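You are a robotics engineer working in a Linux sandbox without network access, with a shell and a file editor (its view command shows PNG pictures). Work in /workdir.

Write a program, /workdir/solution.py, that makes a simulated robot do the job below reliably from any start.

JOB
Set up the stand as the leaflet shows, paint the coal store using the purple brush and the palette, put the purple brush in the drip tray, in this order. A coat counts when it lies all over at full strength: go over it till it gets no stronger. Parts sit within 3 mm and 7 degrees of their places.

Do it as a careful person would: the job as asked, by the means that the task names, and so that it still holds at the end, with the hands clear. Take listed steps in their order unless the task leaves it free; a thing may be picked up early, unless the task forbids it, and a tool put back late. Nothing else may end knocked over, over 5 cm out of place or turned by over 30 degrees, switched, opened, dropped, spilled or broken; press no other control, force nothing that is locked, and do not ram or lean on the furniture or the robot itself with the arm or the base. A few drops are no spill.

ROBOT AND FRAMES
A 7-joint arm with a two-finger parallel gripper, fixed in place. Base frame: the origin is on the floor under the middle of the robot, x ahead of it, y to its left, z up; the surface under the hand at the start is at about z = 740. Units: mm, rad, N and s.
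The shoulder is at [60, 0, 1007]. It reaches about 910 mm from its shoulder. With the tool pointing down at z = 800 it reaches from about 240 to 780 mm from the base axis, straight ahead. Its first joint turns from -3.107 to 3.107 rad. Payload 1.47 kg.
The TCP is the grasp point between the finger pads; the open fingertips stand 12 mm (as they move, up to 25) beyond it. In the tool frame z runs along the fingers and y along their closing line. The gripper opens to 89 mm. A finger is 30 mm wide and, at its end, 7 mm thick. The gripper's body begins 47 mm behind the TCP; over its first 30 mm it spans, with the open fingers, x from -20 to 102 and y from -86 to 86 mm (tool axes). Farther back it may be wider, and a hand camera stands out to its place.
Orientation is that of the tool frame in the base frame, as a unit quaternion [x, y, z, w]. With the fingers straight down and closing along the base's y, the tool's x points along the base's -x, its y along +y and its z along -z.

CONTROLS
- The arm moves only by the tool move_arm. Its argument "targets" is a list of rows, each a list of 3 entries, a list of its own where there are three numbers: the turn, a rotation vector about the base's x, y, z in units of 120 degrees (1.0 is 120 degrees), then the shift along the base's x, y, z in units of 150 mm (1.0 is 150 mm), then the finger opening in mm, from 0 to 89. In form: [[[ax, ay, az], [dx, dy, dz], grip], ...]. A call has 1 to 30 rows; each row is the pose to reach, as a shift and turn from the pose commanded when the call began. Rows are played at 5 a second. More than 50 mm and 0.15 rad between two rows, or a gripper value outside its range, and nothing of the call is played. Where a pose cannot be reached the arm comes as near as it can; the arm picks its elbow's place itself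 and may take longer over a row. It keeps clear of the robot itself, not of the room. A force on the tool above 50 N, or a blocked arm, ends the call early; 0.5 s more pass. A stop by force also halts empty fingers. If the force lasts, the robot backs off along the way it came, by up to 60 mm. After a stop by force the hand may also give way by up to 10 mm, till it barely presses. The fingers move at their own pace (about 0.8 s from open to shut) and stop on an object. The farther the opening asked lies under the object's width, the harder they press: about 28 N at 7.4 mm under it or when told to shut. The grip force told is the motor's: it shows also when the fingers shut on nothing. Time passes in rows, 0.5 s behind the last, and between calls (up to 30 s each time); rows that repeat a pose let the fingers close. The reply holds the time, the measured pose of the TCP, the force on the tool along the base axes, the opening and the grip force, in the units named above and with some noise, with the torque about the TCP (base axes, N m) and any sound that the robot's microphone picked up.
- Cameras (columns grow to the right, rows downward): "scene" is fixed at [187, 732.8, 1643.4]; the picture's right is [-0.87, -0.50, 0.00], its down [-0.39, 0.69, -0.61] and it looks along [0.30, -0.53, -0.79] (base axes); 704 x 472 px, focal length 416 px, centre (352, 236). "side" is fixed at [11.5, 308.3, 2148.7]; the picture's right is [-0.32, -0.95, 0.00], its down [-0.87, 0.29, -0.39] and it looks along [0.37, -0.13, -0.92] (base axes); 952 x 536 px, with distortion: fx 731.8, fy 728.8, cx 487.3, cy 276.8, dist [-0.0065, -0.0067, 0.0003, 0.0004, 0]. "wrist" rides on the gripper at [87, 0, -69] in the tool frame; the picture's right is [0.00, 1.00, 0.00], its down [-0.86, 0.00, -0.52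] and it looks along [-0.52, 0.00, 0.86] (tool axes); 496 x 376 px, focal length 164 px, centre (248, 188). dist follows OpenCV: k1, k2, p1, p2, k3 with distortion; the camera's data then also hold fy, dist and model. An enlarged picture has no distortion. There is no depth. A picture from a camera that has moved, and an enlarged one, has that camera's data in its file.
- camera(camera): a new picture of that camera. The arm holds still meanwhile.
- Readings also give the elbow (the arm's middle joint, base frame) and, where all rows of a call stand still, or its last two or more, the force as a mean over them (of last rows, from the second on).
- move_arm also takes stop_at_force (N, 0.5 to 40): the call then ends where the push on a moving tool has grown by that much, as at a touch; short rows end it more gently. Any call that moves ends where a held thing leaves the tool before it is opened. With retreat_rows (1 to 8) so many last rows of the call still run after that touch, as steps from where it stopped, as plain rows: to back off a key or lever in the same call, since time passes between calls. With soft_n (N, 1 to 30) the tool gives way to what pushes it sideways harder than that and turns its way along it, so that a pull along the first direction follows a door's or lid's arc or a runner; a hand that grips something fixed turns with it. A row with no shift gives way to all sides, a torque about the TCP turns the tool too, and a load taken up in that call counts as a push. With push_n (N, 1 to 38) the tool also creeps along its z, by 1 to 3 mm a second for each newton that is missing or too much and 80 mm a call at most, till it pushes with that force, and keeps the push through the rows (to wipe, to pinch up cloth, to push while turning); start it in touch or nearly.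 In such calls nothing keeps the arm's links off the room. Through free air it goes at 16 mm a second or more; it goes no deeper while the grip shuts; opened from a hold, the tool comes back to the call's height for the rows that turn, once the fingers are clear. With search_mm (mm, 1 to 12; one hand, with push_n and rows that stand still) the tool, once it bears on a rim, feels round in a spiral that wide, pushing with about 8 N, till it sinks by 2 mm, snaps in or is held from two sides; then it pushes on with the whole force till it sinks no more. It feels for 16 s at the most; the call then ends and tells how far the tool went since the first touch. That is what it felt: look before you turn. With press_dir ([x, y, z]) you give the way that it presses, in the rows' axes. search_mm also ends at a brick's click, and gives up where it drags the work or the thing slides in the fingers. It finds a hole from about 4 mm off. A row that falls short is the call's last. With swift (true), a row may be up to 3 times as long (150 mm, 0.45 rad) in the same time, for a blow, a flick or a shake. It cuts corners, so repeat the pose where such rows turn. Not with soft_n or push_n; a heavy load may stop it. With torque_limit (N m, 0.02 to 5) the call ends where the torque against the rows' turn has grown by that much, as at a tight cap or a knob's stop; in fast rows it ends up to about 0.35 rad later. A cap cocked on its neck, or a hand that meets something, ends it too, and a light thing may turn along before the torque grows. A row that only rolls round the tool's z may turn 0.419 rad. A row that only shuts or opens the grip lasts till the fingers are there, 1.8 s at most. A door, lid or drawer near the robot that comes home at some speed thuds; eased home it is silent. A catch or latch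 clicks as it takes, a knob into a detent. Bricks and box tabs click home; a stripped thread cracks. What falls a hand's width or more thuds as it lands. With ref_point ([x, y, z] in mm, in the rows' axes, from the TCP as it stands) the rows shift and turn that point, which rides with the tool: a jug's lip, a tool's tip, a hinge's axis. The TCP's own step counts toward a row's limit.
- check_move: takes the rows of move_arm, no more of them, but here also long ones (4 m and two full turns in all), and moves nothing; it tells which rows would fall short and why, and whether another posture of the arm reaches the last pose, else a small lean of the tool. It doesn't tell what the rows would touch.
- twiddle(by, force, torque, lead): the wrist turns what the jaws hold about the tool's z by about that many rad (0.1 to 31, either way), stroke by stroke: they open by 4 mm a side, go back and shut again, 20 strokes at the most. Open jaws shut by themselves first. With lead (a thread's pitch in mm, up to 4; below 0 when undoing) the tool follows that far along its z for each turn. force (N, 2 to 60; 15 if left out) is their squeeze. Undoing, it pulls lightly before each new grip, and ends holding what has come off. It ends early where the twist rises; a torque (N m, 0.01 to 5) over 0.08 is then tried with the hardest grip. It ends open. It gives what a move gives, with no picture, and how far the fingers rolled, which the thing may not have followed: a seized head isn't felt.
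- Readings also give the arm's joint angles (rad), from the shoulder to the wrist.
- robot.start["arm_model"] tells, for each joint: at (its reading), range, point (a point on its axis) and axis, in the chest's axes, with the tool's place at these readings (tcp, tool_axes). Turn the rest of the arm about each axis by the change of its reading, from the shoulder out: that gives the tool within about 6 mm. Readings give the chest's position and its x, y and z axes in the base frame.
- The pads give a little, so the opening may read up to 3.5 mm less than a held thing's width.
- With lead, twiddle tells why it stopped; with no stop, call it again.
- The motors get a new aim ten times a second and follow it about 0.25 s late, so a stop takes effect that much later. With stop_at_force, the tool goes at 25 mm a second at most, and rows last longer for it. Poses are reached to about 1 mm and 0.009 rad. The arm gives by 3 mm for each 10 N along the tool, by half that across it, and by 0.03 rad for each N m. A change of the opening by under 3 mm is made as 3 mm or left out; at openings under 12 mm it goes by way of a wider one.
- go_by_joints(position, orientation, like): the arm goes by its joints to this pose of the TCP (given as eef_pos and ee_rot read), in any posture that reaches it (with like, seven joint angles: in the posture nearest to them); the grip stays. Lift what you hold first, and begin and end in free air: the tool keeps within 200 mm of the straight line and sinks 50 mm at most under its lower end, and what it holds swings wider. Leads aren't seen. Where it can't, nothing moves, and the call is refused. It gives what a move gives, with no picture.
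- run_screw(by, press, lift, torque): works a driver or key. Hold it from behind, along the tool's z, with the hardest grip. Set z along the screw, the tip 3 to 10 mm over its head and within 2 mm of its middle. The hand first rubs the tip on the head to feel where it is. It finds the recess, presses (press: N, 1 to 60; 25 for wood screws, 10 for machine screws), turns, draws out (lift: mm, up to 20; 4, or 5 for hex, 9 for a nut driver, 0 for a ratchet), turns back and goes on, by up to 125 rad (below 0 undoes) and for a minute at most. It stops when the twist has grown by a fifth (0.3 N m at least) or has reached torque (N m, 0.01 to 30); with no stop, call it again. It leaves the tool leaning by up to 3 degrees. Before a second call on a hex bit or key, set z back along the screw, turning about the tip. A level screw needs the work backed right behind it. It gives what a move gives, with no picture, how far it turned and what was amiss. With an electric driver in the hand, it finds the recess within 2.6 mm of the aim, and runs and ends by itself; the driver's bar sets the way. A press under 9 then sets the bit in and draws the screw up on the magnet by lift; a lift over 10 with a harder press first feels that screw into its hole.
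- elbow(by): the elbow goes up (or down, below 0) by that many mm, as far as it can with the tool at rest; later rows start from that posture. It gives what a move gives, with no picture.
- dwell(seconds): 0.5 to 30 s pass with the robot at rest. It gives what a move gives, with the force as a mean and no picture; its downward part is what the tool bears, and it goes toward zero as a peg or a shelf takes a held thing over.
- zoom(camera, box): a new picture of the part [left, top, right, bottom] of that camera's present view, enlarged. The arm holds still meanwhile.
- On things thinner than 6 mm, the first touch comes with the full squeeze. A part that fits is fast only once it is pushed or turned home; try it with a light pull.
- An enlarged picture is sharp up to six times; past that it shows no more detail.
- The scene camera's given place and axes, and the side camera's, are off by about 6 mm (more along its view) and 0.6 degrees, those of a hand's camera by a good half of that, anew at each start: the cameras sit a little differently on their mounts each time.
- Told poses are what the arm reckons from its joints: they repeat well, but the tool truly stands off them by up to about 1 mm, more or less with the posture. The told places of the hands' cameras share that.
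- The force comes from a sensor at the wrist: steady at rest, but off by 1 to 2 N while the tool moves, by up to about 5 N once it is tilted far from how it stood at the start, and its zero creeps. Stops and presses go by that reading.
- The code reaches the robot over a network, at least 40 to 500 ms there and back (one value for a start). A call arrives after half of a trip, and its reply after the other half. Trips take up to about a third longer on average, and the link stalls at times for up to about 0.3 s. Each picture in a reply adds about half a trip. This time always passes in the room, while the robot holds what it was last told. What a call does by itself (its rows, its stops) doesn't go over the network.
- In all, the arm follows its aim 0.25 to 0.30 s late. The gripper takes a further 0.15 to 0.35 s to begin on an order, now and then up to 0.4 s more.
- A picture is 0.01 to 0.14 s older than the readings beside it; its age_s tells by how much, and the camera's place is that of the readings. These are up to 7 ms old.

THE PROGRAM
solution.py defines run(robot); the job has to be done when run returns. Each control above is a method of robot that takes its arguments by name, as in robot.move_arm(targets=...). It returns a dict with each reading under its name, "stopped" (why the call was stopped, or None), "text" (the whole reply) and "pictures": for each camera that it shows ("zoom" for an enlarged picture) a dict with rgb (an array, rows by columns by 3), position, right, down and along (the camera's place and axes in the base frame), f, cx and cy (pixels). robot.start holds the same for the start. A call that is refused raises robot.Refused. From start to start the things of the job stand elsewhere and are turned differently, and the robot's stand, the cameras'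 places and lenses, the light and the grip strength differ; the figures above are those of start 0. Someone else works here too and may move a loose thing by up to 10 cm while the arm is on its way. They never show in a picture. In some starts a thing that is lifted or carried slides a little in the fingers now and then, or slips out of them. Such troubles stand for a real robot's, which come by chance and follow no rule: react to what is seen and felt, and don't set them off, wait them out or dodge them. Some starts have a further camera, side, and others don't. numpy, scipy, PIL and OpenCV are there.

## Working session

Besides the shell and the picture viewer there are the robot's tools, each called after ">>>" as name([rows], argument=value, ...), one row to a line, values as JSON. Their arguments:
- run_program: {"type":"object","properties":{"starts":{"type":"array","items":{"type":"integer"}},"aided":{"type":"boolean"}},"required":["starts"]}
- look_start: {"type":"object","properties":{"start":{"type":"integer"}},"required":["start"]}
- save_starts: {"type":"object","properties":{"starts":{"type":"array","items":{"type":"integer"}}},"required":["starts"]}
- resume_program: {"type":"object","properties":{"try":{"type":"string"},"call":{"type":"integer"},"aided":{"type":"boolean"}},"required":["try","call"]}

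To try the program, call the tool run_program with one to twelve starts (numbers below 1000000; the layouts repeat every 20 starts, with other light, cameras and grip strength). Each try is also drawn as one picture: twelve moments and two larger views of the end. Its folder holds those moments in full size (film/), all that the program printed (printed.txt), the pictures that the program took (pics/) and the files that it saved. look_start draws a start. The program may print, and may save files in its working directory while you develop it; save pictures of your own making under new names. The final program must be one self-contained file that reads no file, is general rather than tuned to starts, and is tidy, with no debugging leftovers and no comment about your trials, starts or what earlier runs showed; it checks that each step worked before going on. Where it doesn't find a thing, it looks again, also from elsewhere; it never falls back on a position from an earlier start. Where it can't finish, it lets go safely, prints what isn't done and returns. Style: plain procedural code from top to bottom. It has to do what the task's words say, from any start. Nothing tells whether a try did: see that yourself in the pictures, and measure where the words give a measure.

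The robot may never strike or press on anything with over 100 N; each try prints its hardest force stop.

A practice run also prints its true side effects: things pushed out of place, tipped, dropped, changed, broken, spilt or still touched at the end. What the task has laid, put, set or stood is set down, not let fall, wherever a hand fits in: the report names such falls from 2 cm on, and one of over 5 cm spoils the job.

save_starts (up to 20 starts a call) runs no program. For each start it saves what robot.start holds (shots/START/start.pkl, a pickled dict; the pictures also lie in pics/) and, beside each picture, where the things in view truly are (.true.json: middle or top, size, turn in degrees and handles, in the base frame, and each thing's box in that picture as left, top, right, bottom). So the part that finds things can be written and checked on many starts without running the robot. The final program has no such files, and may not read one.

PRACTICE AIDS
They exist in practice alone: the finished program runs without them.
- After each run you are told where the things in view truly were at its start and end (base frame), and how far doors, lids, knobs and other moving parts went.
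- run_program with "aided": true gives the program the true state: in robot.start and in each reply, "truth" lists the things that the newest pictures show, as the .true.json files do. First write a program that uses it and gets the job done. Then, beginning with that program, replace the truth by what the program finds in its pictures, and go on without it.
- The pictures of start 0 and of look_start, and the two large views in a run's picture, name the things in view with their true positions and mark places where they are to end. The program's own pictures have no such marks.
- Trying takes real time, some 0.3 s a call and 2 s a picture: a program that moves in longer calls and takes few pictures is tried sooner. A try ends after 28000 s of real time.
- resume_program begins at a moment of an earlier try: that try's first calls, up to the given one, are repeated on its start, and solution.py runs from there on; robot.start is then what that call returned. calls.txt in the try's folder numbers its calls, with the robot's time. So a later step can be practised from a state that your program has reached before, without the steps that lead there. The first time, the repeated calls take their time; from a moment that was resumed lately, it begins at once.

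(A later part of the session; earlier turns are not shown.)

```bash
cd /workdir; cat dev/p2_stand.py dev/p3_parts.py
```

```text
# ---------------------------------------------------------------- finding the stand

def overhead(target, height, sideways=0, tilts=(10, 20, 30, 40, 0)):
    """A reachable pose and posture with the hand's camera over a point, or as near as it gets."""
    heading = bearing_from_shoulder(target)
    out = pose(rz=heading)[:3, 0]
    goals = []
    for back, tilt in product((0, -40, 40, -80, 80, 130, 180, 240, 300), tilts):
        T = pose(rz=heading) @ pose(ry=-tilt) @ hand(sideways)
        T[:3, 3] = target + [0, 0, height] - back * out - (T @ NOMINAL_CAMERA)[:3, 3]
        goals.append(T)
    q, ok = inverse(goals)
    if not ok.any():
        raise Trouble("no pose to look from")
    return goals[ok.argmax()], q[ok.argmax()]


def stand_guesses(pics):
    """Places where something of the stand's colour and size lies, the likeliest first."""
    xs = np.arange(-1000, 1000, 5.0)
    guesses = []
    for pic in pics:
        image, valid = plan_view(pic, pose(z=TABLE_Z), xs, xs, STAND_TOP)
        colour = log_colour(image)
        colour -= np.median(colour[valid], axis=0)
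        wood = (valid & (colour[..., 2] < -0.16) & (colour[..., 1] > -0.03) & (colour[..., 0] > -0.3)).astype(np.float32)
        for yaw in range(0, 180, 5):
            kernel = np.zeros((81, 81), np.float32)
            for w, d, value in ((350, 200, -1.0), (304, 156, 1.0)):
                cv2.fillConvexPoly(kernel, np.int32(apply(pose(rz=yaw), oblong(w, d, 0))[:, :2] / 5 + 40.5), value)
            _, score, _, (i, j) = cv2.minMaxLoc(cv2.filter2D(wood, -1, kernel) / (kernel > 0).sum())
            guesses.append((score, xs[i], xs[j], yaw))
    distinct = []
    for score, x, y, yaw in sorted(guesses, reverse=True):
        if score > 0.25 and all(norm(T[:2, 3] - [x, y]) > 80 for T in distinct):
            distinct.append(pose(x, y, TABLE_Z, rz=yaw))
    return distinct[:3]


def find_stand():
    pics = [picture(raw, S.mount if name == "wrist" else None) for name, raw in S.robot.start["pictures"].items()]
    for heading in (None, 0, 50, -50, 100, -100):
        if heading is not None:
            swing(*overhead(apply(pose(rz=heading), [550, 0, TABLE_Z]), 460))
            pics = [zoom(248, 188, 1)]
        for guess in stand_guesses(pics):
            swing(*overhead(guess[:3, 3], 420))
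            pic = photo(apply(guess, STAND.solids[0]), 70)
            guess = min(stand_guesses([pic]) or [guess], key=lambda T: norm((T - guess)[:3, 3]))
            fits = [fit(STAND, guess @ pose(rz=yaw), [pic], (18, 18, 4, 0, 0, 7)) for yaw in (0, 180)]
            S.stand, share = max(fits, key=lambda found: found[1])
            note("stand", [round(f[1], 2) for f in fits], S.stand[:3, 3], bearing(S.stand[:, 0]))
            if share > 0.6:
                return
    raise Trouble("the stand was not found")


def calibrate():
    """Find how the camera really sits on the hand, from views of the stand all round."""
    pics, poses = [], []
    for sideways, tilt, x in ((-140, 10, 0), (-70, -20, 60), (0, 25, 0), (70, -20, -60), (140, 10, 0)):
        goal, q = overhead(apply(S.stand, [x, -70, 0]), 330, sideways, (tilt, tilt + 10, tilt + 20, tilt + 30))
        swing(goal, q)
        pic = photo(apply(S.stand, STAND.solids[0]), 15)
        T, share = fit(STAND, S.stand, [pic], (12, 12, 6, 0, 0, 2))
        note("calibration view", share, T[:3, 3])
        if share > 0.5:
            pics.append(pic)
            poses.append(T)
    if len(pics) < 3:
        raise Trouble("the stand cannot be seen well enough")
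    for reach in (3, 2):
        marks = []
        for pic, T in zip(pics, poses):
            points, uv, normals = seen_edges(STAND, T, pic)
            offsets, weights = edge_offsets(pic, uv, normals, reach)
            marks.append((apply(inv(T), points), uv + offsets[:, None] * normals, normals * weights[:, None]))

        def misfit(x):
            stand = S.stand @ pose(*x[6:9], rz=x[9])
            rows = [[(stand[2, 3] - TABLE_Z) * 2]]
            for pic, (points, uv, normals) in zip(pics, marks):
                pic.frame = pic.tool @ S.mount @ pose(*x[:6])
                rows.append(((project(pic, apply(stand, points)) - uv) * normals).sum(1))
            return np.concatenate(rows)

        x = least_squares(misfit, np.zeros(10), loss="soft_l1", f_scale=0.4).x
        note("calibration", x, np.median(abs(misfit(x))))
        misfit(x)
        S.mount, S.stand = S.mount @ pose(*x[:6]), S.stand @ pose(*x[6:9], rz=x[9])
        poses = [S.stand] * len(pics)
    note("mount", S.mount[:3, 3], turn_of(inv(NOMINAL_CAMERA) @ S.mount), "stand", S.stand[:3, 3], bearing(S.stand[:, 0]))
    return pics


def survey(spots):
    """Pictures of the table from high over several spots of the stand's frame."""
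    pics = []
    for x, y in spots:
        swing(*overhead(apply(S.stand, [x, y, 0]), 420))
        pics += [zoom(u, v, 2.1) for u in (140, 356) for v in (60, 200)]
    return pics


# ---------------------------------------------------------------- finding the parts

UPRIGHT = np.eye(4)
RACK_Z = 16  # of a brush on its rack
XS, YS = np.arange(-480, 560, 1.5), np.arange(-290, 300, 1.5)  # the part of the table that is searched
TILTS = (0, 15, -15, 30, -30, 45, -45, 56, 66, -56, 120, 135, -135)


def resting(shape, rx=0, ry=0):
    """A shape turned so and lying on the plane z = 0, its middle over the origin."""
    T = pose(rx=rx, ry=ry) @ pose(z=-shape.corners[:, 2].max() / 2)
    return raised(T, -apply(T, shape.corners)[:, 2].min())


def part(name, shape, level, probe, colour, place=None, period=0, grips=(), grip_z=0, sinks=0,
         falls=(), flank=None, tilts=TILTS):
    """A loose thing.

    level: the height of its outline; probe, colour: points on its top and their colour against the
    stand's wood; place: where its foot belongs in the stand's frame; period: the turn after which it
    looks the same (0 if round); grips: (heading, width) pairs; sinks: how deep its socket is;
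    falls: the turns about x and y after which it may lie, showing the colour flank;
    tilts: how the hand may lean against it.
    """
    radius, height = shape.corners[:, :2].max(0).min() / 2, shape.corners[:, 2].max()
    return SimpleNamespace(**locals(), T=None, done=False, dropped=False,
                           rests=[UPRIGHT] * (shape is not BRUSH) + [resting(shape, *turn) for turn in falls],
                           core=np.vstack([ring(radius, z, n=6) for z in np.array([0.1, 0.15, 0.4, 0.65, 0.7, 0.8, 0.9]) * min(height, 118)]))


def all_round(width):
    return [(heading, width) for heading in range(0, 360, 15)]


def four_ways(w, d):
    return [(0, d), (180, d), (90, w), (270, w)]


def brush(name, colour, place, grip_z, headings, tilts):
    return part(name, BRUSH, 0, ring(2, 20), colour, place, 0, [(heading, 9.5) for heading in headings], grip_z, 18, [(0, 90)], None, tilts)


def list_things():
    """The parts, in the leaflet's steps, and the other things of the job."""
    side, end, over = (0, 90), (90, 0), (0, 180)
    pots = [part(f"{name} pot", POT, 69, ring(7, 70), colour, (x, 50, 8), 0, all_round(34), 42, 14, [side, over])
            for name, x, colour in (("brown", -90, (-0.91, 0.34, 0.09)), ("red", -30, (-0.52, 0.66, -0.02)),
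                                    ("cream", 30, (0.27, -0.14, 0.15)), ("grey", 90, (-0.16, -0.18, 0.37)))]
    sponge = part("sponge", SPONGE, 29, ring(6, 30), (-0.26, -0.48, -0.62), (-134, 50, 14), 180, four_ways(20, 32), 20, 8, [side, end])
    cups = [part("thimble cup", CUP, 26, ring(13, 24), (-0.75, -0.69, 0.31), (-126, y, 14), 0, all_round(29), 20, 8,
                 [(0, 85), over], (-0.2, -0.67, 0.36)) for y in (-10, -56)]
    S.palette = part("palette", PALETTE, 16, ring(9, 18), (-0.55, 0.66, -0.29), (62, -32, 16), 180, four_ways(42, 52), 10, 6,
                     [side, end, over], (-0.55, 0.2, 0.05))
    beaker = part("beaker", BEAKER, 48, ring(20.5, 48), (0.2, -0.19, 0.34), (-62, -32, 12), 0, all_round(44), 38, 10, [side, over])
    handle = part("handle", HANDLE, 46, ring(12, 48), (-0.13, 0.05, 0.01), (0, -44, 5), 90, all_round(34), 40, 17, [side], (-0.2, 0.08, -0.1))
    cradle = part("cradle", CRADLE, 14, ring(17, 10), (-0.78, -0.07, 0.32), (0, -44, 53), 180, four_ways(54, 68), 7, 9, [side, end, over])
    S.store = part("coal store", STORE, 50, ring(12, 58), (-0.75, -0.16, 0.43), (0, -44, 63), 360, four_ways(49, 60), 45, 4,
                   [(0, 88), end, (0, 144)], (-1.4, 0.35, 0.05))
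    brushes = [brush("red brush", (-0.55, 1.15, 0.15), (130, y, 4), 74, (0, 12, -12, 168, 180, 192), (-40, -48, -56, 58, 66, 90))
               for y in (8, -48)]
    S.steps = [pots, [sponge, *cups, S.palette, beaker, handle], [cradle], [S.store], brushes]
    S.parts = sum(S.steps, [])
    S.brush = brush("purple brush", (-0.28, 0.4, 1.1), None, 58, (0, 12, -12), (105, 110, 115, 90))
    S.tray = part("drip tray", TRAY, 12, ring(12, 4), (0.37, -0.19, 0.33), period=180)
    S.things = [*S.parts, S.brush, S.tray]


def stands(T):
    return T[2, 2] > 0.8


def looks(item, T):
    """Points of a part that rests as at T, and the colours that may be seen at them from above."""
    if stands(T):
        return apply(T, item.probe), item.colour
    return apply(T, item.core), np.linspace(item.flank or item.colour, item.colour, 4)[:3]


def colour_at(pics, points):
    """The colour of some points in the pictures that show them, leaving out glare."""
    seen = []
    for pic in pics:
        uv = project(pic, points)
        keep = in_view(pic, uv) & ~hidden(points, pic.frame[:3, 3], pic.blockers, 1)
        seen.append(log_colour(sample(pic.rgb, uv[None])[0, keep]))
    seen = np.vstack(seen)
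    return np.median(seen[seen[:, 0] <= np.quantile(seen[:, 0], 0.6)], axis=0) if len(seen) else np.full(3, 9.0)


def colour_gap(seen, expected):
    weights = np.float32([0.4, 1, 1])
    return np.min([norm((seen - np.float32(S.wood + colour)) * weights, axis=-1) / (0.6 + norm(colour * weights))
                   for colour in np.unique(np.atleast_2d(expected), axis=0)], axis=0)


def layer(pics, xs, ys, z):
    """The edges and the colours that the pictures agree on at one height."""
    field, colour, count = (np.zeros((len(ys), len(xs), k), np.float32) for k in (2, 3, 1))
    for pic in pics:
        image, valid = plan_view(pic, S.stand, xs, ys, z)
        x, y, w, h = cv2.boundingRect(valid.astype(np.uint8))
        if w:
            box = np.s_[y:y + h, x:x + w]
            field[box] += edge_field(image[box], 0.7) * valid[box][..., None]
            colour[box] += image[box] * valid[box][..., None]
            count[box] += valid[box][..., None]
    return field / (count + 0.5), log_colour(colour / np.maximum(count, 1))


def standing_guesses(item, pics, xs=XS, ys=YS):
    """The poses on the table where a thing's outline and colour fit the pictures best."""
    field, colour = layer(pics, xs, ys, item.level)
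    step, edges = xs[1] - xs[0], item.shape.edges
    edges = edges[(abs(edges[:, 2] - item.level) < 2.5) & (abs(edges[:, 5]) < np.where(edges[:, 12] > 0, 0.6, 0.03))]
    half = int(norm(edges[:, :2], axis=1).max() / step) + 2

    def spread_over(image, points, weights):
        kernel = np.zeros((2 * half + 1,) * 2, np.float32)
        np.add.at(kernel, tuple(np.rint(points[:, 1::-1] / step + half).astype(int).T), weights / len(points))
        return cv2.filter2D(np.ascontiguousarray(image), -1, kernel, borderType=cv2.BORDER_CONSTANT)

    yaws = range(-20, 21) if item.shape is LEAFLET else range(0, 180, 3) if item.period > 90 else [0]
    scores = np.array([sum(spread_over(field[..., k], apply(pose(rz=yaw), edges[:, :3]), doubled(apply(pose(rz=yaw + 90), edges[:, 3:6]))[:, k])
                           for k in (0, 1)) for yaw in yaws])
    score = scores.max(0) - np.maximum(colour_gap(spread_over(colour, item.probe, 1), item.colour) - 0.08, 0)
    for _ in range(3):
        _, best, _, (i, j) = cv2.minMaxLoc(score)
        if best > 0.1:
            yield S.stand @ pose(xs[i], ys[j], rz=yaws[scores[:, j, i].argmax()])
        cv2.circle(score, (i, j), int(20 / step), -1, -1)


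def fallen_guesses(item, pics):
    """The poses, in any rest and at any height, that fit best where the table has changed since the first look,
    each with how far its score lags behind the best."""
    levels = np.arange(0, 100, 5)
    field, colour = map(np.array, zip(*[layer(pics, XS, YS, z) for z in levels]))
    change = colour - [layer(S.first_look, XS, YS, z)[1] for z in levels]
    change = np.minimum(norm(change - np.median(change[2], axis=(0, 1)), axis=-1) / 0.25, 1)
    field = field.reshape(-1, 2)

    def cells(points):
        return np.rint(points / [XS[1] - XS[0], YS[1] - YS[0], 5]).astype(int) @ [1, len(XS), len(XS) * len(YS)]

    found = []
    for rest in item.rests:
        E = item.shape.edges
        up = E[:, 6:9] @ rest[2, :3] > 0.01, E[:, 9:12] @ rest[2, :3] > 0.01
        E = E[np.where(E[:, 12] > 0, up[0] | up[1], up[0] != up[1]) & (abs(E[:, 3:6] @ rest[2, :3]) < 0.7)]
        E = E[apply(rest, E[:, :3])[:, 2] > middle(item, rest)[2] - 3]
        E = E[::len(E) // 60 + 1]
        merit = (0.5 * change - np.clip(colour_gap(colour, looks(item, rest)[1]) - 0.1, 0, 0.5)).ravel()
        for support in (0, 11, STAND_TOP):
            z = middle(item, rest)[2] + support
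            j, i = np.nonzero(cv2.blur(change[round(z / 5)], (9, 9)) > 0.5)
            i, j = i[(i + j) % 2 == 0], j[(i + j) % 2 == 0]
            spots = (j * len(XS) + i)[:, None]
            for yaw in range(0, 360, round(350 / item.height) if item.period or abs(rest[2, 2]) < 0.9 else 360)[:len(spots)]:
                T = pose(z=support, rz=yaw) @ rest
                across = apply(pose(rz=90), E[:, 3:6] @ T[:3, :3].T)[:, :2]
                directions = doubled(across / norm(across, axis=1, keepdims=True)).astype(np.float32)
                score = np.einsum("pnk,nk->p", field.take(spots + cells(apply(T, E[:, :3])), 0, mode="clip"), directions) / len(E)
                score += merit.take(spots + cells(looks(item, T)[0]), mode="clip").mean(1)
                for _ in range(3):
                    k = score.argmax()
                    found.append((score[k], S.stand @ pose(XS[i[k]], YS[j[k]]) @ T))
                    score[np.hypot(i - i[k], j - j[k]) < 20] = -1
    guesses, ends = [], [[0, 0, 0], [0, 0, item.height]]
    for score, T in sorted(found, key=lambda entry: -entry[0]):
        if len(guesses) < 10 and all(abs(apply(T - U, ends)).max() > 9 for _, U in guesses) and is_free(item, T):
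            guesses.append((score, T))
    return [(score - guesses[0][0], T) for score, T in guesses]


def best_views(pics, shape, T, count=4):
    """The pictures that show the most of a shape, and show it largest."""
    worth = [len(seen_edges(shape, T, pic)[0]) * (pic.f / norm((pic.frame - T)[:3, 3])) ** 0.5
             if in_view(pic, project(pic, T[:3, 3]), -200) else 0 for pic in pics]
    return [pics[i] for i in np.argsort(worth)[::-1][:count] if worth[i] > 0]


def others(item):
    return [other for other in S.things if other is not item and other.T is not None]


def middle(item, T):
    return apply(T, [0, 0, item.height / 2])


def blockers_of(item, near):
    """The solids that may hide something near a point."""
    return [planes for other in others(item) if norm(middle(other, other.T)[:2] - near[:2]) < 150
            for planes in placed_planes(other.shape, other.T)] + placed_planes(STAND, raised(S.stand, -1))


def refit(item, T, pics, dropped, reach):
    """Fit a part that rests near T. One that was dropped may lean on something."""
    pics, blockers = best_views(pics, item.shape, T), blockers_of(item, T[:3, 3])
    if abs(T[2, 2]) < 0.9:
        about, spread = pose(*middle(item, T), rz=bearing(T[:, 2])), [3 * reach, reach, 0.7, 0, 0.5, reach * 100 / item.height]
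    else:
        about, spread = T, [reach, reach, 0.7, 0, 0, 0 if not item.period else 45 if item.period == 90 else 1.5 * reach]
    level = fit(item.shape, T, pics, spread, about, blockers)
    if not dropped:
        return level
    spread[2:5] = 1.5 * reach, 3 * reach * (item.period > 90 or about is T), 3 * reach
    askew = fit(item.shape, level[0], pics, spread, pose(*middle(item, level[0]), rz=bearing(about[:, 0])), blockers)
    return askew if askew[1] > level[1] + 0.06 else level


def likeness(item, T, pics, dropped, reach=4):
    """A part fitted near T, and how well edges and colour agree that it is there."""
    T, share = refit(item, T, pics, dropped, reach)
    probe, expected = looks(item, T)
    return T, share - 1.5 * max(0, colour_gap(colour_at(pics, probe), expected) - 0.12)


def is_free(item, T):
    """Whether no other thing is known to be at this place."""
    points = apply(T, item.core)
    return not any(((points @ planes[:, :3].T + planes[:, 3]).max(1) < 2).mean() > 0.1
                   for other in others(item) for planes in placed_planes(other.shape, other.T))


def racked_guesses(item, pics):
    """A brush on its rack is a bar of its handle's colour, with the bright ferrule and the tan bristles beyond one end."""
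    colour = layer(pics, XS, YS, RACK_Z - 2)[1]

    def along(T, z0, z1):
        points = apply(T, np.linspace([0, 0, z0], [0, 0, z1]))
        return sample(colour, (points[None, :, :2] - [XS[0], YS[0]]) / (XS[1] - XS[0]))[0].mean(0)

    count, labels = cv2.connectedComponents((colour_gap(colour, item.colour) < 0.25).astype(np.uint8))
    for label in range(1, count):
        j, i = np.nonzero(labels == label)
        (x, y), size, angle = cv2.minAreaRect(np.c_[XS[i], YS[j]].astype(np.float32))
        if 90 < max(size) < 125 and min(size) < 16:
            ways = [pose(x, y, RACK_Z, rz=angle + 90 * (size[1] > size[0]) + flip) @ pose(-55.7, ry=90) for flip in (0, 180)]
            yield S.stand @ max(ways, key=lambda T: along(T, 116, 132) @ [1, 0, 1] - along(T, 138, 145)[2])


def locate(item, pics):
    """Look for a thing in the pictures, as things are laid out and, after the first look, also as it may have
    fallen. Of the poses that fit, the one that explains the most edges counts."""
    guesses = [(0.08, T, False) for T in (racked_guesses if item.shape is BRUSH else standing_guesses)(item, pics)]
    if pics is not S.first_look and item is not S.tray:
        guesses += [(lag, T, True) for lag, T in fallen_guesses(item, pics)]
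    item.T, best = None, 0
    for bonus, guess, dropped in guesses:
        if is_free(item, guess):
            T, score = likeness(item, guess, pics, dropped)
            evidence = (score + bonus - 0.2) * max(len(seen_edges(item.shape, T, pic)[0]) for pic in pics)
            note("  candidate", item.name, dropped, score, apply(inv(S.stand), middle(item, T)), np.degrees(np.arccos(T[2, 2].clip(-1, 1))).round(), evidence, bonus)
            if score > 0.42 and evidence > best:
                item.T, item.dropped, best = T, dropped, evidence


def find_leaflet(pics):
    board = part("leaflet", LEAFLET, 15, ring(10, 16, y=20), (0.35, -0.17, 0.3))
    guesses = standing_guesses(board, pics, np.arange(-400, 400, 1.5), np.arange(90, 300, 1.5))
    fits = [fit(LEAFLET, T, best_views(pics, LEAFLET, T, 6), (25, 3, 0, 0, 0, 1)) for T in guesses]
    if not fits:
        raise Trouble("the leaflet was not found")
    S.leaflet = max(fits, key=lambda found: found[1])[0]
```

```bash
cd /workdir; cat dev/p4_room.py dev/p5_hands.py
```

```text
# ---------------------------------------------------------------- keeping clear

MARGINS = (1, 3, 6, 12, 24)
MAP_CORNER, MAP_CELL, MAP_SIZE = np.array([-700, -500]), 2, (550, 700)
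NEIGHBOURS = [block(300, 204, 0, 28, -492, 31), block(230, 150, 0, 50, -580, -155), block(44, 32, 0, 35, -417, -109),
              block(32, 20, 0, 24, -416, -181), block(70, 50, 0, 16, 418, -112), apply(pose(-590, 165), LEAFLET.solids[0])]


def map_room(without=None):
    """Height maps of all that is on the table, one for each margin to be kept."""
    to_stand = inv(S.stand)
    board = apply(to_stand @ S.leaflet, LEAFLET.solids[0] * [1.03, 1, 1] - [0, 4, 0])
    solids = STAND.solids + S.rack + NEIGHBOURS + [board]
    solids += [apply(to_stand @ other.T, solid) for other in others(without) for solid in other.shape.solids]
    heights = np.zeros(MAP_SIZE, np.float32)
    for corners in solids:
        mask = np.zeros(MAP_SIZE, np.uint8)
        cv2.fillConvexPoly(mask, cv2.convexHull(np.int32((corners[:, :2] - MAP_CORNER) / MAP_CELL * 16)), 1, shift=4)
        j, i = np.nonzero(mask)
        tops = ConvexHull(corners).equations
        tops = tops[tops[:, 2] > 0.4]
        z = (-(np.c_[i, j] * MAP_CELL + MAP_CORNER) @ tops[:, :2].T - tops[:, 3]) / tops[:, 2]
        heights[j, i] = np.maximum(heights[j, i], np.minimum(z.min(1), corners[:, 2].max()))
    S.maps = [cv2.dilate(heights, cv2.getStructuringElement(cv2.MORPH_ELLIPSE, (margin // MAP_CELL * 2 + 1,) * 2))
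              for margin in MARGINS]


@lru_cache(None)
def hand_points(opening):
    """Points all over the hand, its camera and the wrist, in the tool's frame."""
    points = []
    camera, wrist = block(86, 52, -135, -47, 62), turned((48, -300), (48, -150), n=12)
    socket = np.vstack([block(70, 70, -170, -95, -36), oblong(42, 70, -46)])
    for corners in gripper_solids(opening) + [camera, socket, wrist]:
        step = 4 if corners[:, 2].max() > 0 else 9
        grid = np.array(list(product(*[np.linspace(a, b, int((b - a) / step) + 2) for a, b in zip(corners.min(0), corners.max(0))])))
        planes = ConvexHull(corners).equations
        depth = (grid @ planes[:, :3].T + planes[:, 3]).max(1)
        points += [grid[(depth < 0.01) & (depth > -0.8 * step)], make_shape([corners], step=step).edges[:, :3], corners]
    return np.vstack(points)


def moving_points():
    """Points all over the hand and what it holds, in the tool's frame."""
    if S.held is None:
        return hand_points(int(S.grip))
    return np.vstack([hand_points(int(S.width)), apply(S.hold, S.held.shape.edges[::3, :3])])


def room(poses, points, above=1.0):
    """For each pose, how many of the margins these points keep while they stay so far above things."""
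    P = apply(inv(S.stand) @ np.reshape(poses, (-1, 4, 4)), points)
    i, j = np.moveaxis(np.clip(np.rint((P[..., :2] - MAP_CORNER) / MAP_CELL).astype(int), 0, np.flip(MAP_SIZE) - 1), -1, 0)
    return sum((P[..., 2] - heights[j, i]).min(1) > above for heights in S.maps)


def arm_is_clear(q):
    """For each posture, whether the wrist and the forearm stay off all that is on the table."""
    pivots = forward(q)[2]
    balls = np.tile(np.eye(4), (5, len(q), 1, 1))
    balls[..., :3, 3] = np.linspace(pivots[:, 4], (pivots[:, 4] + pivots[:, 3]) / 2, 5)
    return room(balls, turned((52, 0), (37, -37), (0, -52), n=8)).reshape(5, -1).min(0) >= 4


def polar(T, q):
    """A tool pose as bearing, reach, height, the hand's heading against the bearing, and its lean."""
    beta = bearing_from_shoulder(T[:3, 3])
    R = pose(rz=-beta) @ T @ pose(rx=180)
    heading = bearing([R[0, 0] + R[1, 1], R[1, 0] - R[0, 1]])
    heading += 360 * round((-np.degrees(q[6]) - heading) / 360)
    return np.r_[beta, norm(T[:2, 3] - S.pivots[0, :2]), T[2, 3], heading, turn_of(pose(rz=-heading) @ R)[:2]]


def from_polar(rows):
    return np.array([pose(*S.pivots[0, :2], rz=beta) @ pose(reach, 0, z, rz=heading) @ pose(rx=lean_x, ry=lean_y) @ pose(rx=180)
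                     for beta, reach, z, heading, lean_x, lean_y in rows])


def arc(a, b, step, turn):
    """Poses from one polar pose to another, at most a step and a turn apart."""
    rough = from_polar(np.linspace(a, b, 13))
    need = max(norm(np.diff(rough[:, :3, 3], axis=0), axis=1).max() / step, norm(turn_of(rough[1:] @ inv(rough[:-1])), axis=1).max() / turn)
    return from_polar(np.linspace(a, b, int(12 * need) + 2))


def way_up(p, q, height):
    """From a polar pose to a height: straight up as far as the arm gets, then drawn in as far as it has to be."""
    top = np.r_[p[:2], max(p[2], height), p[3:]]
    straight, drawn_in = np.linspace(top, p, 9), np.linspace(top, top - [0, 240, 0, 0, 0, 0], 9)
    ok = inverse(from_polar([*straight, *drawn_in]), q)[1].reshape(2, 9)
    ok[:, -1] = True
    return straight[ok[0].argmax()], drawn_in[ok[1].argmax()]


def find_way(goal, q, points):
    """The lowest free way from here to a pose, as polar poses. The hand is drawn in or levelled only if it has to be."""
    start, end = polar(S.tool, S.joints), polar(goal, q)
    for lean, height in product((1, 0), np.arange(min(start[2], end[2]), TABLE_Z + 450, 15)):
        (up, a), (down, b) = way_up(start, S.joints, height), way_up(end, q, height)
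        for reach in (1000, 640, 540, 440):
            stops = start, up, *[np.r_[p[0], min(p[1], reach), p[2:4], lean * p[4:]] for p in (a, b)], down, end
            across = np.vstack([arc(p, r, 12, 6) for p, r in zip(stops[1:4], stops[2:5])])
            if room(across, points, 15).min() >= 4:
                postures, ok = inverse(across[::3], np.linspace(S.joints, q, len(across))[::3])
                if ok[1:].all() and arm_is_clear(postures).all():
                    return stops
    raise Trouble("there is no free way for the hand")


def travel(goal):
    """Go to a pose: up, over all that is in the way, and down."""
    points = moving_points()
    if S.held is not None:  # it may slide down in the fingers
        points = np.vstack([points, apply(inv(S.tool) @ raised(S.tool @ S.hold, -15), S.held.shape.edges[::3, :3])])
    q = inverse(goal)[0][0]
    stops, path = find_way(goal, q, points), []
    for p, r in zip(stops, stops[1:]):
        if abs(p - r).max() > 0.01:
            leg = list(arc(p, r, 40 if S.held is None else 30, 7.5))
            path += leg[1:] + leg[-1:]
    for k in range(0, len(path), 20):
        stopped = play([(turn_of(T @ inv(S.tool)), (T - S.tool)[:3, 3]) for T in path[k:k + 20]])
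        if stopped:
            raise Trouble(stopped)
    note("travel", len(path), "rows, height", stops[2][2] - TABLE_Z, "joints", S.joints, "planned", q)
    if norm((goal - S.tool)[:3, 3]) > 5:
        raise Trouble("the hand did not get there")


def rise():
    move(raised(S.tool, max(0, TABLE_Z + 280 - S.tool[2, 3])))


def straighten_arm():
    """Bring the arm back to its elbow-up posture, high over the table."""
    rise()
    swing(*overhead(apply(S.stand, [0, -100, 0]), 420))

# ---------------------------------------------------------------- picking and seating

SPARE = 14  # how much wider than a thing the fingers open
CRAMP = np.array([np.inf, 9, 4, 1.5, 0.5, 0])  # the cost of keeping only so many margins


def posture_costs(poses, points, lift):
    """How awkward each tool pose is, with the pose so much above it; infinite if it cannot be taken."""
    poses, index = np.unique(np.round(poses, 4) + 0.0, axis=0, return_inverse=True)
    costs = CRAMP[np.concatenate([room(some, points) for some in np.array_split(poses, len(poses) // 200 + 1)])]
    free = np.isfinite(costs)
    if free.any():
        q, ok = inverse(poses[free])
        ok &= inverse(raised(poses[free], lift), q)[1] & arm_is_clear(q)
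        costs[free] += np.where(ok, (q[:, 6] / 2.7) ** 4 + 0.1 * abs(q[:, 6]) + 0.3 * abs(q[:, 4])
                                + 4 * np.maximum(0, 0.95 - q[:, 3]) + 8 * np.maximum(0, 0.55 - q[:, 5]), np.inf)
    return costs[index.ravel()]


def grips_for(item, width, shifts, skews):
    """Ways to take a part across a width as it lies: the tool in the part's frame, and a cost."""
    lowest = apply(item.T, item.shape.corners)[:, 2].min()
    floor = max(lowest - 4.5, TABLE_Z + 1.2)
    rim = item.sinks if item.place and item.place[2] < STAND_TOP else 0
    tips = oblong(31, width, tip_reach(width))
    for heading, tilt, shift in product([heading for heading, w in item.grips if w == width], item.tilts, shifts):
        G = pose(rz=heading) @ pose(x=shift) @ hand(0, tilt)
        tool = item.T @ raised(G, max(item.grip_z, rim + 2 - apply(G, tips)[:, 2].min()))
        up = [0, 0, 1] - tool[2, 1] * tool[:3, 1]
        G = inv(item.T) @ pose(*up * max(0, floor - apply(tool, tips)[:, 2].min()) / max(up[2], 0.5)) @ tool
        x, y, z = apply(inv(G), item.shape.edges[:, :3]).T
        overlap = tip_reach(width) - z[(abs(x) < 13) & (abs(y) > width / 2 - 0.6)].min(initial=99)
        if abs(tool[2, 1]) < 0.25 and tool[2, 2] < -0.25 and overlap > 3:
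            cost = 20 / overlap + abs(tilt) / 25 * (item.shape is not BRUSH) + abs(shift) / 8 + 0.5 * (width != item.grips[0][1])
            pinch = apply(G, tips).mean(0)
            for skew in skews:
                yield pose(*pinch, rz=skew) @ pose(*-pinch) @ G, cost + abs(skew) / 2


def plan(item, places, shifts=(0,), skews=(0,)):
    """The easiest grip that serves both for taking a part and for putting it at one of the places."""
    best = SimpleNamespace(cost=np.inf)
    for width in {width for _, width in item.grips}:
        ways = list(grips_for(item, width, shifts, skews))
        if not ways:
            continue
        grips, costs = map(np.array, zip(*ways))
        costs += posture_costs(item.T @ grips, np.vstack([hand_points(width + SPARE), hand_points(width)]), 60)
        few = np.argsort(costs)[:(1000 if stands(item.T) else 8000) // len(places)]
        grips, costs = grips[few], costs[few]
        putting = posture_costs([place @ G for G in grips for place in places], hand_points(width + 8), 50)
        total = costs[:, None] + putting.reshape(len(grips), -1) + (norm(turn_of(places @ inv(item.T)), axis=1) / 180) ** 2
        i, k = np.unravel_index(total.argmin(), total.shape)
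        if total[i, k] < best.cost:
            best = SimpleNamespace(cost=total[i, k], grip=grips[i], width=width, place=places[k])
    if np.isfinite(best.cost):
        note("plan", item.name, best.cost, "tilt", np.degrees(np.arctan2(best.grip[2, 0], -best.grip[2, 2])), "at", best.grip[:3, 3], "width", best.width, "place", (inv(S.stand) @ best.place)[:3, 3], bearing((inv(S.stand) @ best.place)[:, 0]))
    return best


def plan_seating(item):
    map_room(item)
    return plan(item, [S.stand @ pose(*item.place, rz=yaw) for yaw in range(0, 360, item.period or 15)])


def plan_fetching(item, rests=(UPRIGHT,)):
    """How to bring a part to an open spot of the table within easy reach, or a brush back to its rack."""
    if item.shape is BRUSH:
        map_room(item)
        return plan(item, [item.home])
    map_room()
    spots = np.array([S.stand @ pose(x, y) for x in range(-300, 301, 20) for y in range(-160, 101, 20)])
    space = sum(room(spots, turned((r, 1), (r / 2, 1), n=16), 0) for r in (35, 50, 65))
    reach = norm(spots[:, :2, 3] - S.pivots[0, :2], axis=1)
    spots = spots[np.argsort(((reach - 520) / 90) ** 2 - space)[:8 // len(rests)]]
    map_room(item)
    return plan(item, [spot @ pose(rz=yaw) @ rest for spot in spots for yaw in range(0, 360, 20) for rest in rests],
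                (0, 12, -12, 24, -24), (0, 10, -10) if item.period > 90 and stands(item.T) else (0,))


def look_at(item, T, margin=12):
    return photo(apply(T, item.shape.corners), margin)


def look_from(eyes, points):
    """Take a picture of some points from whichever of these places the camera gets to most easily."""
    map_room()
    in_room = [planes for other in others(None) for planes in placed_planes(other.shape, other.T)]
    in_room += placed_planes(LEAFLET, S.leaflet) + placed_planes(STAND, S.stand)
    in_hand = [ConvexHull(solid).equations for solid in gripper_solids(S.width)]
    in_hand += placed_planes(S.held.shape, S.hold) if S.held else []
    goals, costs = [], []
    for rank, eye in enumerate(eyes):
        if hidden(points, eye, in_room, -0.5).any():
            continue
        for heading, tilt in product(range(0, 360, 30), (0, 20, 35, -20)):
            T = S.stand @ hand(heading, tilt)
            T[:3, 3] += eye - (T @ S.mount)[:3, 3]
            rays = apply(inv(T @ S.mount), points)
            if (abs(rays[:, :2]) < rays[:, 2:] * [1.25, 0.95]).all() \
                    and not hidden(apply(inv(T), points), S.mount[:3, 3], in_hand, 3).any():
                goals.append(T)
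                costs.append(0.4 * rank + norm(turn_of(T @ inv(S.tool))) / 100)
    if goals:
        costs += posture_costs(raised(np.array(goals), -15), moving_points(), 15)
    if np.isinf(min(costs, default=np.inf)):
        return None
    travel(goals[costs.argmin()])
    return photo(points, 15)


def confirm(item, reach):
    """Measure a thing afresh where it should be."""
    pic = look_at(item, item.T, 10 + reach)
    T, share = refit(item, item.T, [pic], item.dropped, reach)
    debug_fit(item, T, pic)
    note("confirm", item.name, share, (inv(item.T) @ T)[:3, 3], turn_of(inv(item.T) @ T))
    item.T = T if share > 0.46 else None
    if item.T is None:
        raise Trouble(f"the {item.name} is not where it was")


def guarded(goal, force=6):
    if move(goal, 10, stop_at_force=force):
        raise Trouble("the hand met something")


def take(item, way):
    if np.isinf(way.cost):
        raise Trouble(f"there is no way to hold the {item.name}")
    grip, width = way.grip, way.width

    def over(gap):
        tool = item.T @ grip
        tips = apply(tool, oblong(31, width, tip_reach(width + SPARE)))
        return raised(tool, apply(item.T, item.shape.corners)[:, 2].max() + gap - tips[:, 2].min())

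    if abs(S.joints[2]) > 1.2 or S.joints[5] < 0.1:
        straighten_arm()
    fingers(width + SPARE)
    map_room()
    travel(over(max(20, 80 - np.ptp(apply(item.T, item.shape.corners)[:, 2]))))
    confirm(item, 6)
    guarded(over(6))
    confirm(item, 3)
    guarded(item.T @ grip)
    fingers(width - 8)
    note("gripped", S.width, S.reply["grasp_force"], S.reply["wrist_force"])
    S.taken_from, item.T, item.dropped = item.T, None, False
    if not -(7 if item.shape is SPONGE else 3) < S.width - width < 7:
        raise Trouble(f"the {item.name} is not between the fingers")
    S.held, S.hold = item, inv(S.tool) @ S.taken_from
    S.hold[1, 3] -= apply(S.hold, [0, 0, grip[2, 3]])[1]


def check_hold():
    """Measure how the held thing sits in the fingers: it may have slid in them."""
    item = S.held
    T = S.tool @ S.hold
    corners = apply(T, item.shape.corners)
    pic = photo(np.vstack([corners, corners - [0, 0, 20]]), 6)
    firm = fit(item.shape, T, [pic], (0.6, 0.3, 0.6, 0.3, 0.3, 0.6), about=S.tool)
    slid = [fit(item.shape, raised(T, -slide), [pic], (3, 0.7, 3, 1, 4 + slide / 3, 2), about=S.tool) for slide in range(0, 35, 5)]
    T, share = max([firm] + [(U, share - 0.1 - 0.1 * max(0, U[2, 3] - T[2, 3])) for U, share in slid], key=lambda found: found[1])
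    note("hold", firm[1], np.array([f[1] for f in slid]), (inv(S.tool) @ T)[:3, 3] - S.hold[:3, 3], turn_of(inv(S.tool) @ T @ inv(S.hold)), S.width)
    debug_fit(item, T, pic)
    if share < 0.3:
        raise Trouble(f"the {item.name} is not seen in the fingers")
    S.hold = inv(S.tool) @ T


def aim(item, place):
    """Where the held part has to go, measured from just above that place."""
    local = inv(S.stand) @ place
    held = placed_planes(item.shape, S.tool @ S.hold)
    if item.place[2] > STAND_TOP:
        base = S.parts[S.parts.index(item) - 1]
        T, share = fit(base.shape, base.T, [look_at(base, base.T)], (1.5, 1.5, 1, 0, 0, 3),
                       blockers=held + blockers_of(base, base.T[:3, 3]))
        note("base here", share, (inv(base.T) @ T)[:3, 3], turn_of(inv(base.T) @ T))
        return T @ pose(z=item.place[2] - base.place[2], rz=round(bearing((inv(T) @ place)[:, 0]) / 90) * 90)
    spot = apply(S.stand, [*item.place[:2], STAND_TOP])
    pic = photo(spot, 75)
    stand, share = fit(STAND, S.stand, [pic], (1.5, 1.5, 1, 0, 0, 0.3), S.stand @ local, held + blockers_of(item, spot)[:-1])
    note("stand here", share, (inv(S.stand @ local) @ stand @ local)[:3, 3])
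    debug_fit(SimpleNamespace(name="stand", shape=STAND), stand, pic)
    return stand @ local


def press_home():
    """Press down gently, giving way to the sides, till the hand sinks no more."""
    for _ in range(6):
        height = S.tool[2, 3]
        stopped = play([(np.zeros(3), np.zeros(3))] * 10, push_n=3, soft_n=1, press_dir=[0, 0, -1])
        note("  pressed", height - S.tool[2, 3], S.reply["wrist_force"], S.reply.get("mean force"), stopped)
        if height - S.tool[2, 3] < 1:
            break


def release():
    S.held = None
    fingers(S.width + 8)
    move(raised(S.tool, 45), 10)


def set_down(place):
    """Put what is held down on something flat."""
    item = S.held
    map_room()
    travel(raised(place, 40) @ inv(S.hold))
    check_hold()
    if not move(raised(place, 2) @ inv(S.hold), 4, stop_at_force=2):
        press_home()
    release()
    item.T = place


def seat(item, place):
    map_room()
    for miss in [np.zeros(3)] * 2 + [*ring(1.6, 0, n=6), *ring(3, 0, n=8)]:
        travel(raised(place, item.sinks + 35) @ inv(S.hold))
        check_hold()
        target = aim(item, place)
        if not move(pose(*miss) @ raised(target, item.sinks + 2) @ inv(S.hold), 10, stop_at_force=3):
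            note("  free", S.reply["wrist_force"], S.reply.get("mean force"))
            press_home()
        note("seating", miss, (inv(target) @ S.tool @ S.hold)[:3, 3], turn_of(inv(target) @ S.tool @ S.hold))
        if (inv(target) @ S.tool @ S.hold)[2, 3] < 3:
            break
    else:
        raise Trouble(f"the {item.name} does not go into its place")
    release()
    check_seat(item, target)


def check_seat(item, target):
    """See that a part stands level and deep in its place."""
    pic = look_at(item, target, 16)
    blockers = blockers_of(item, target[:3, 3])
    lean, turn = 4 if item.shape is BRUSH else 1, 3 * (item.period > 0)
    level = fit(item.shape, target, [pic], (1.2, 1.2, 0.7, lean, lean, turn), blockers=blockers)
    askew = fit(item.shape, raised(target, 3), [pic], (4, 4, 5, 12, 12, 2 * turn), blockers=blockers)
    note("seated", level[1], (inv(target) @ level[0])[:3, 3], turn_of(inv(target) @ level[0]), "or", askew[1], (inv(target) @ askew[0])[:3, 3], turn_of(inv(target) @ askew[0]))
    debug_fit(item, level[0], pic)
    T, share = level if level[1] > askew[1] - 0.15 else askew
    error = inv(target) @ T
    item.done = share > 0.35 and error[2, 3] < 3 and norm(turn_of(error)[:2]) < 4 + lean
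    item.T = level[0] if item.done else T if share > 0.45 else None
    note_truth(item)
    if not item.done:
        raise Trouble(f"the {item.name} does not sit in its place")


def get_clear():
    """Set down what is held, where it was taken if possible, and lift the hand."""
    item = S.held
    if item is not None:
        try:
            map_room()
            travel(raised(S.taken_from, 35) @ inv(S.hold))
        except Trouble:
            pass
        move(raised(S.tool, TABLE_Z - apply(S.tool @ S.hold, item.shape.corners)[:, 2].min() - 3), 4, stop_at_force=2)
    release()
    straighten_arm()


def is_tape(pic, T):
    """Whether a picture shows the yellow tape at the foot of the front gable of a store that stands at T."""
    colour = colour_at([pic], apply(T, TAPE)) - S.wood
    note("tape?", colour)
    return colour[2] < -0.7


def look_at_gable(T):
    """A picture of the front gable of a store that stands at T."""
    eyes = [apply(T, [x, -y, z]) for y, z in ((150, 110), (160, 150), (170, 190), (150, 220), (220, 280)) for x in (0, 60, -60)]
    pic = look_from(eyes, apply(T, GABLE))
    if pic is None:
        raise Trouble("the coal store's gable cannot be seen")
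    return pic


def find_tape():
    """Look at one gable of the coal store, and turn its frame so that the taped one is at the front."""
    near, far = sorted([S.store.T, S.store.T @ pose(rz=180)], key=lambda T: norm(apply(T, [0, -99, 0]) - S.pivots[0]))
    try:
        pic, S.store.T = look_at_gable(near), near
    except Trouble:
        pic, S.store.T = look_at_gable(far), far
    confirm(S.store, 6)
    if not is_tape(pic, S.store.T):
        S.store.T = S.store.T @ pose(rz=180)
```

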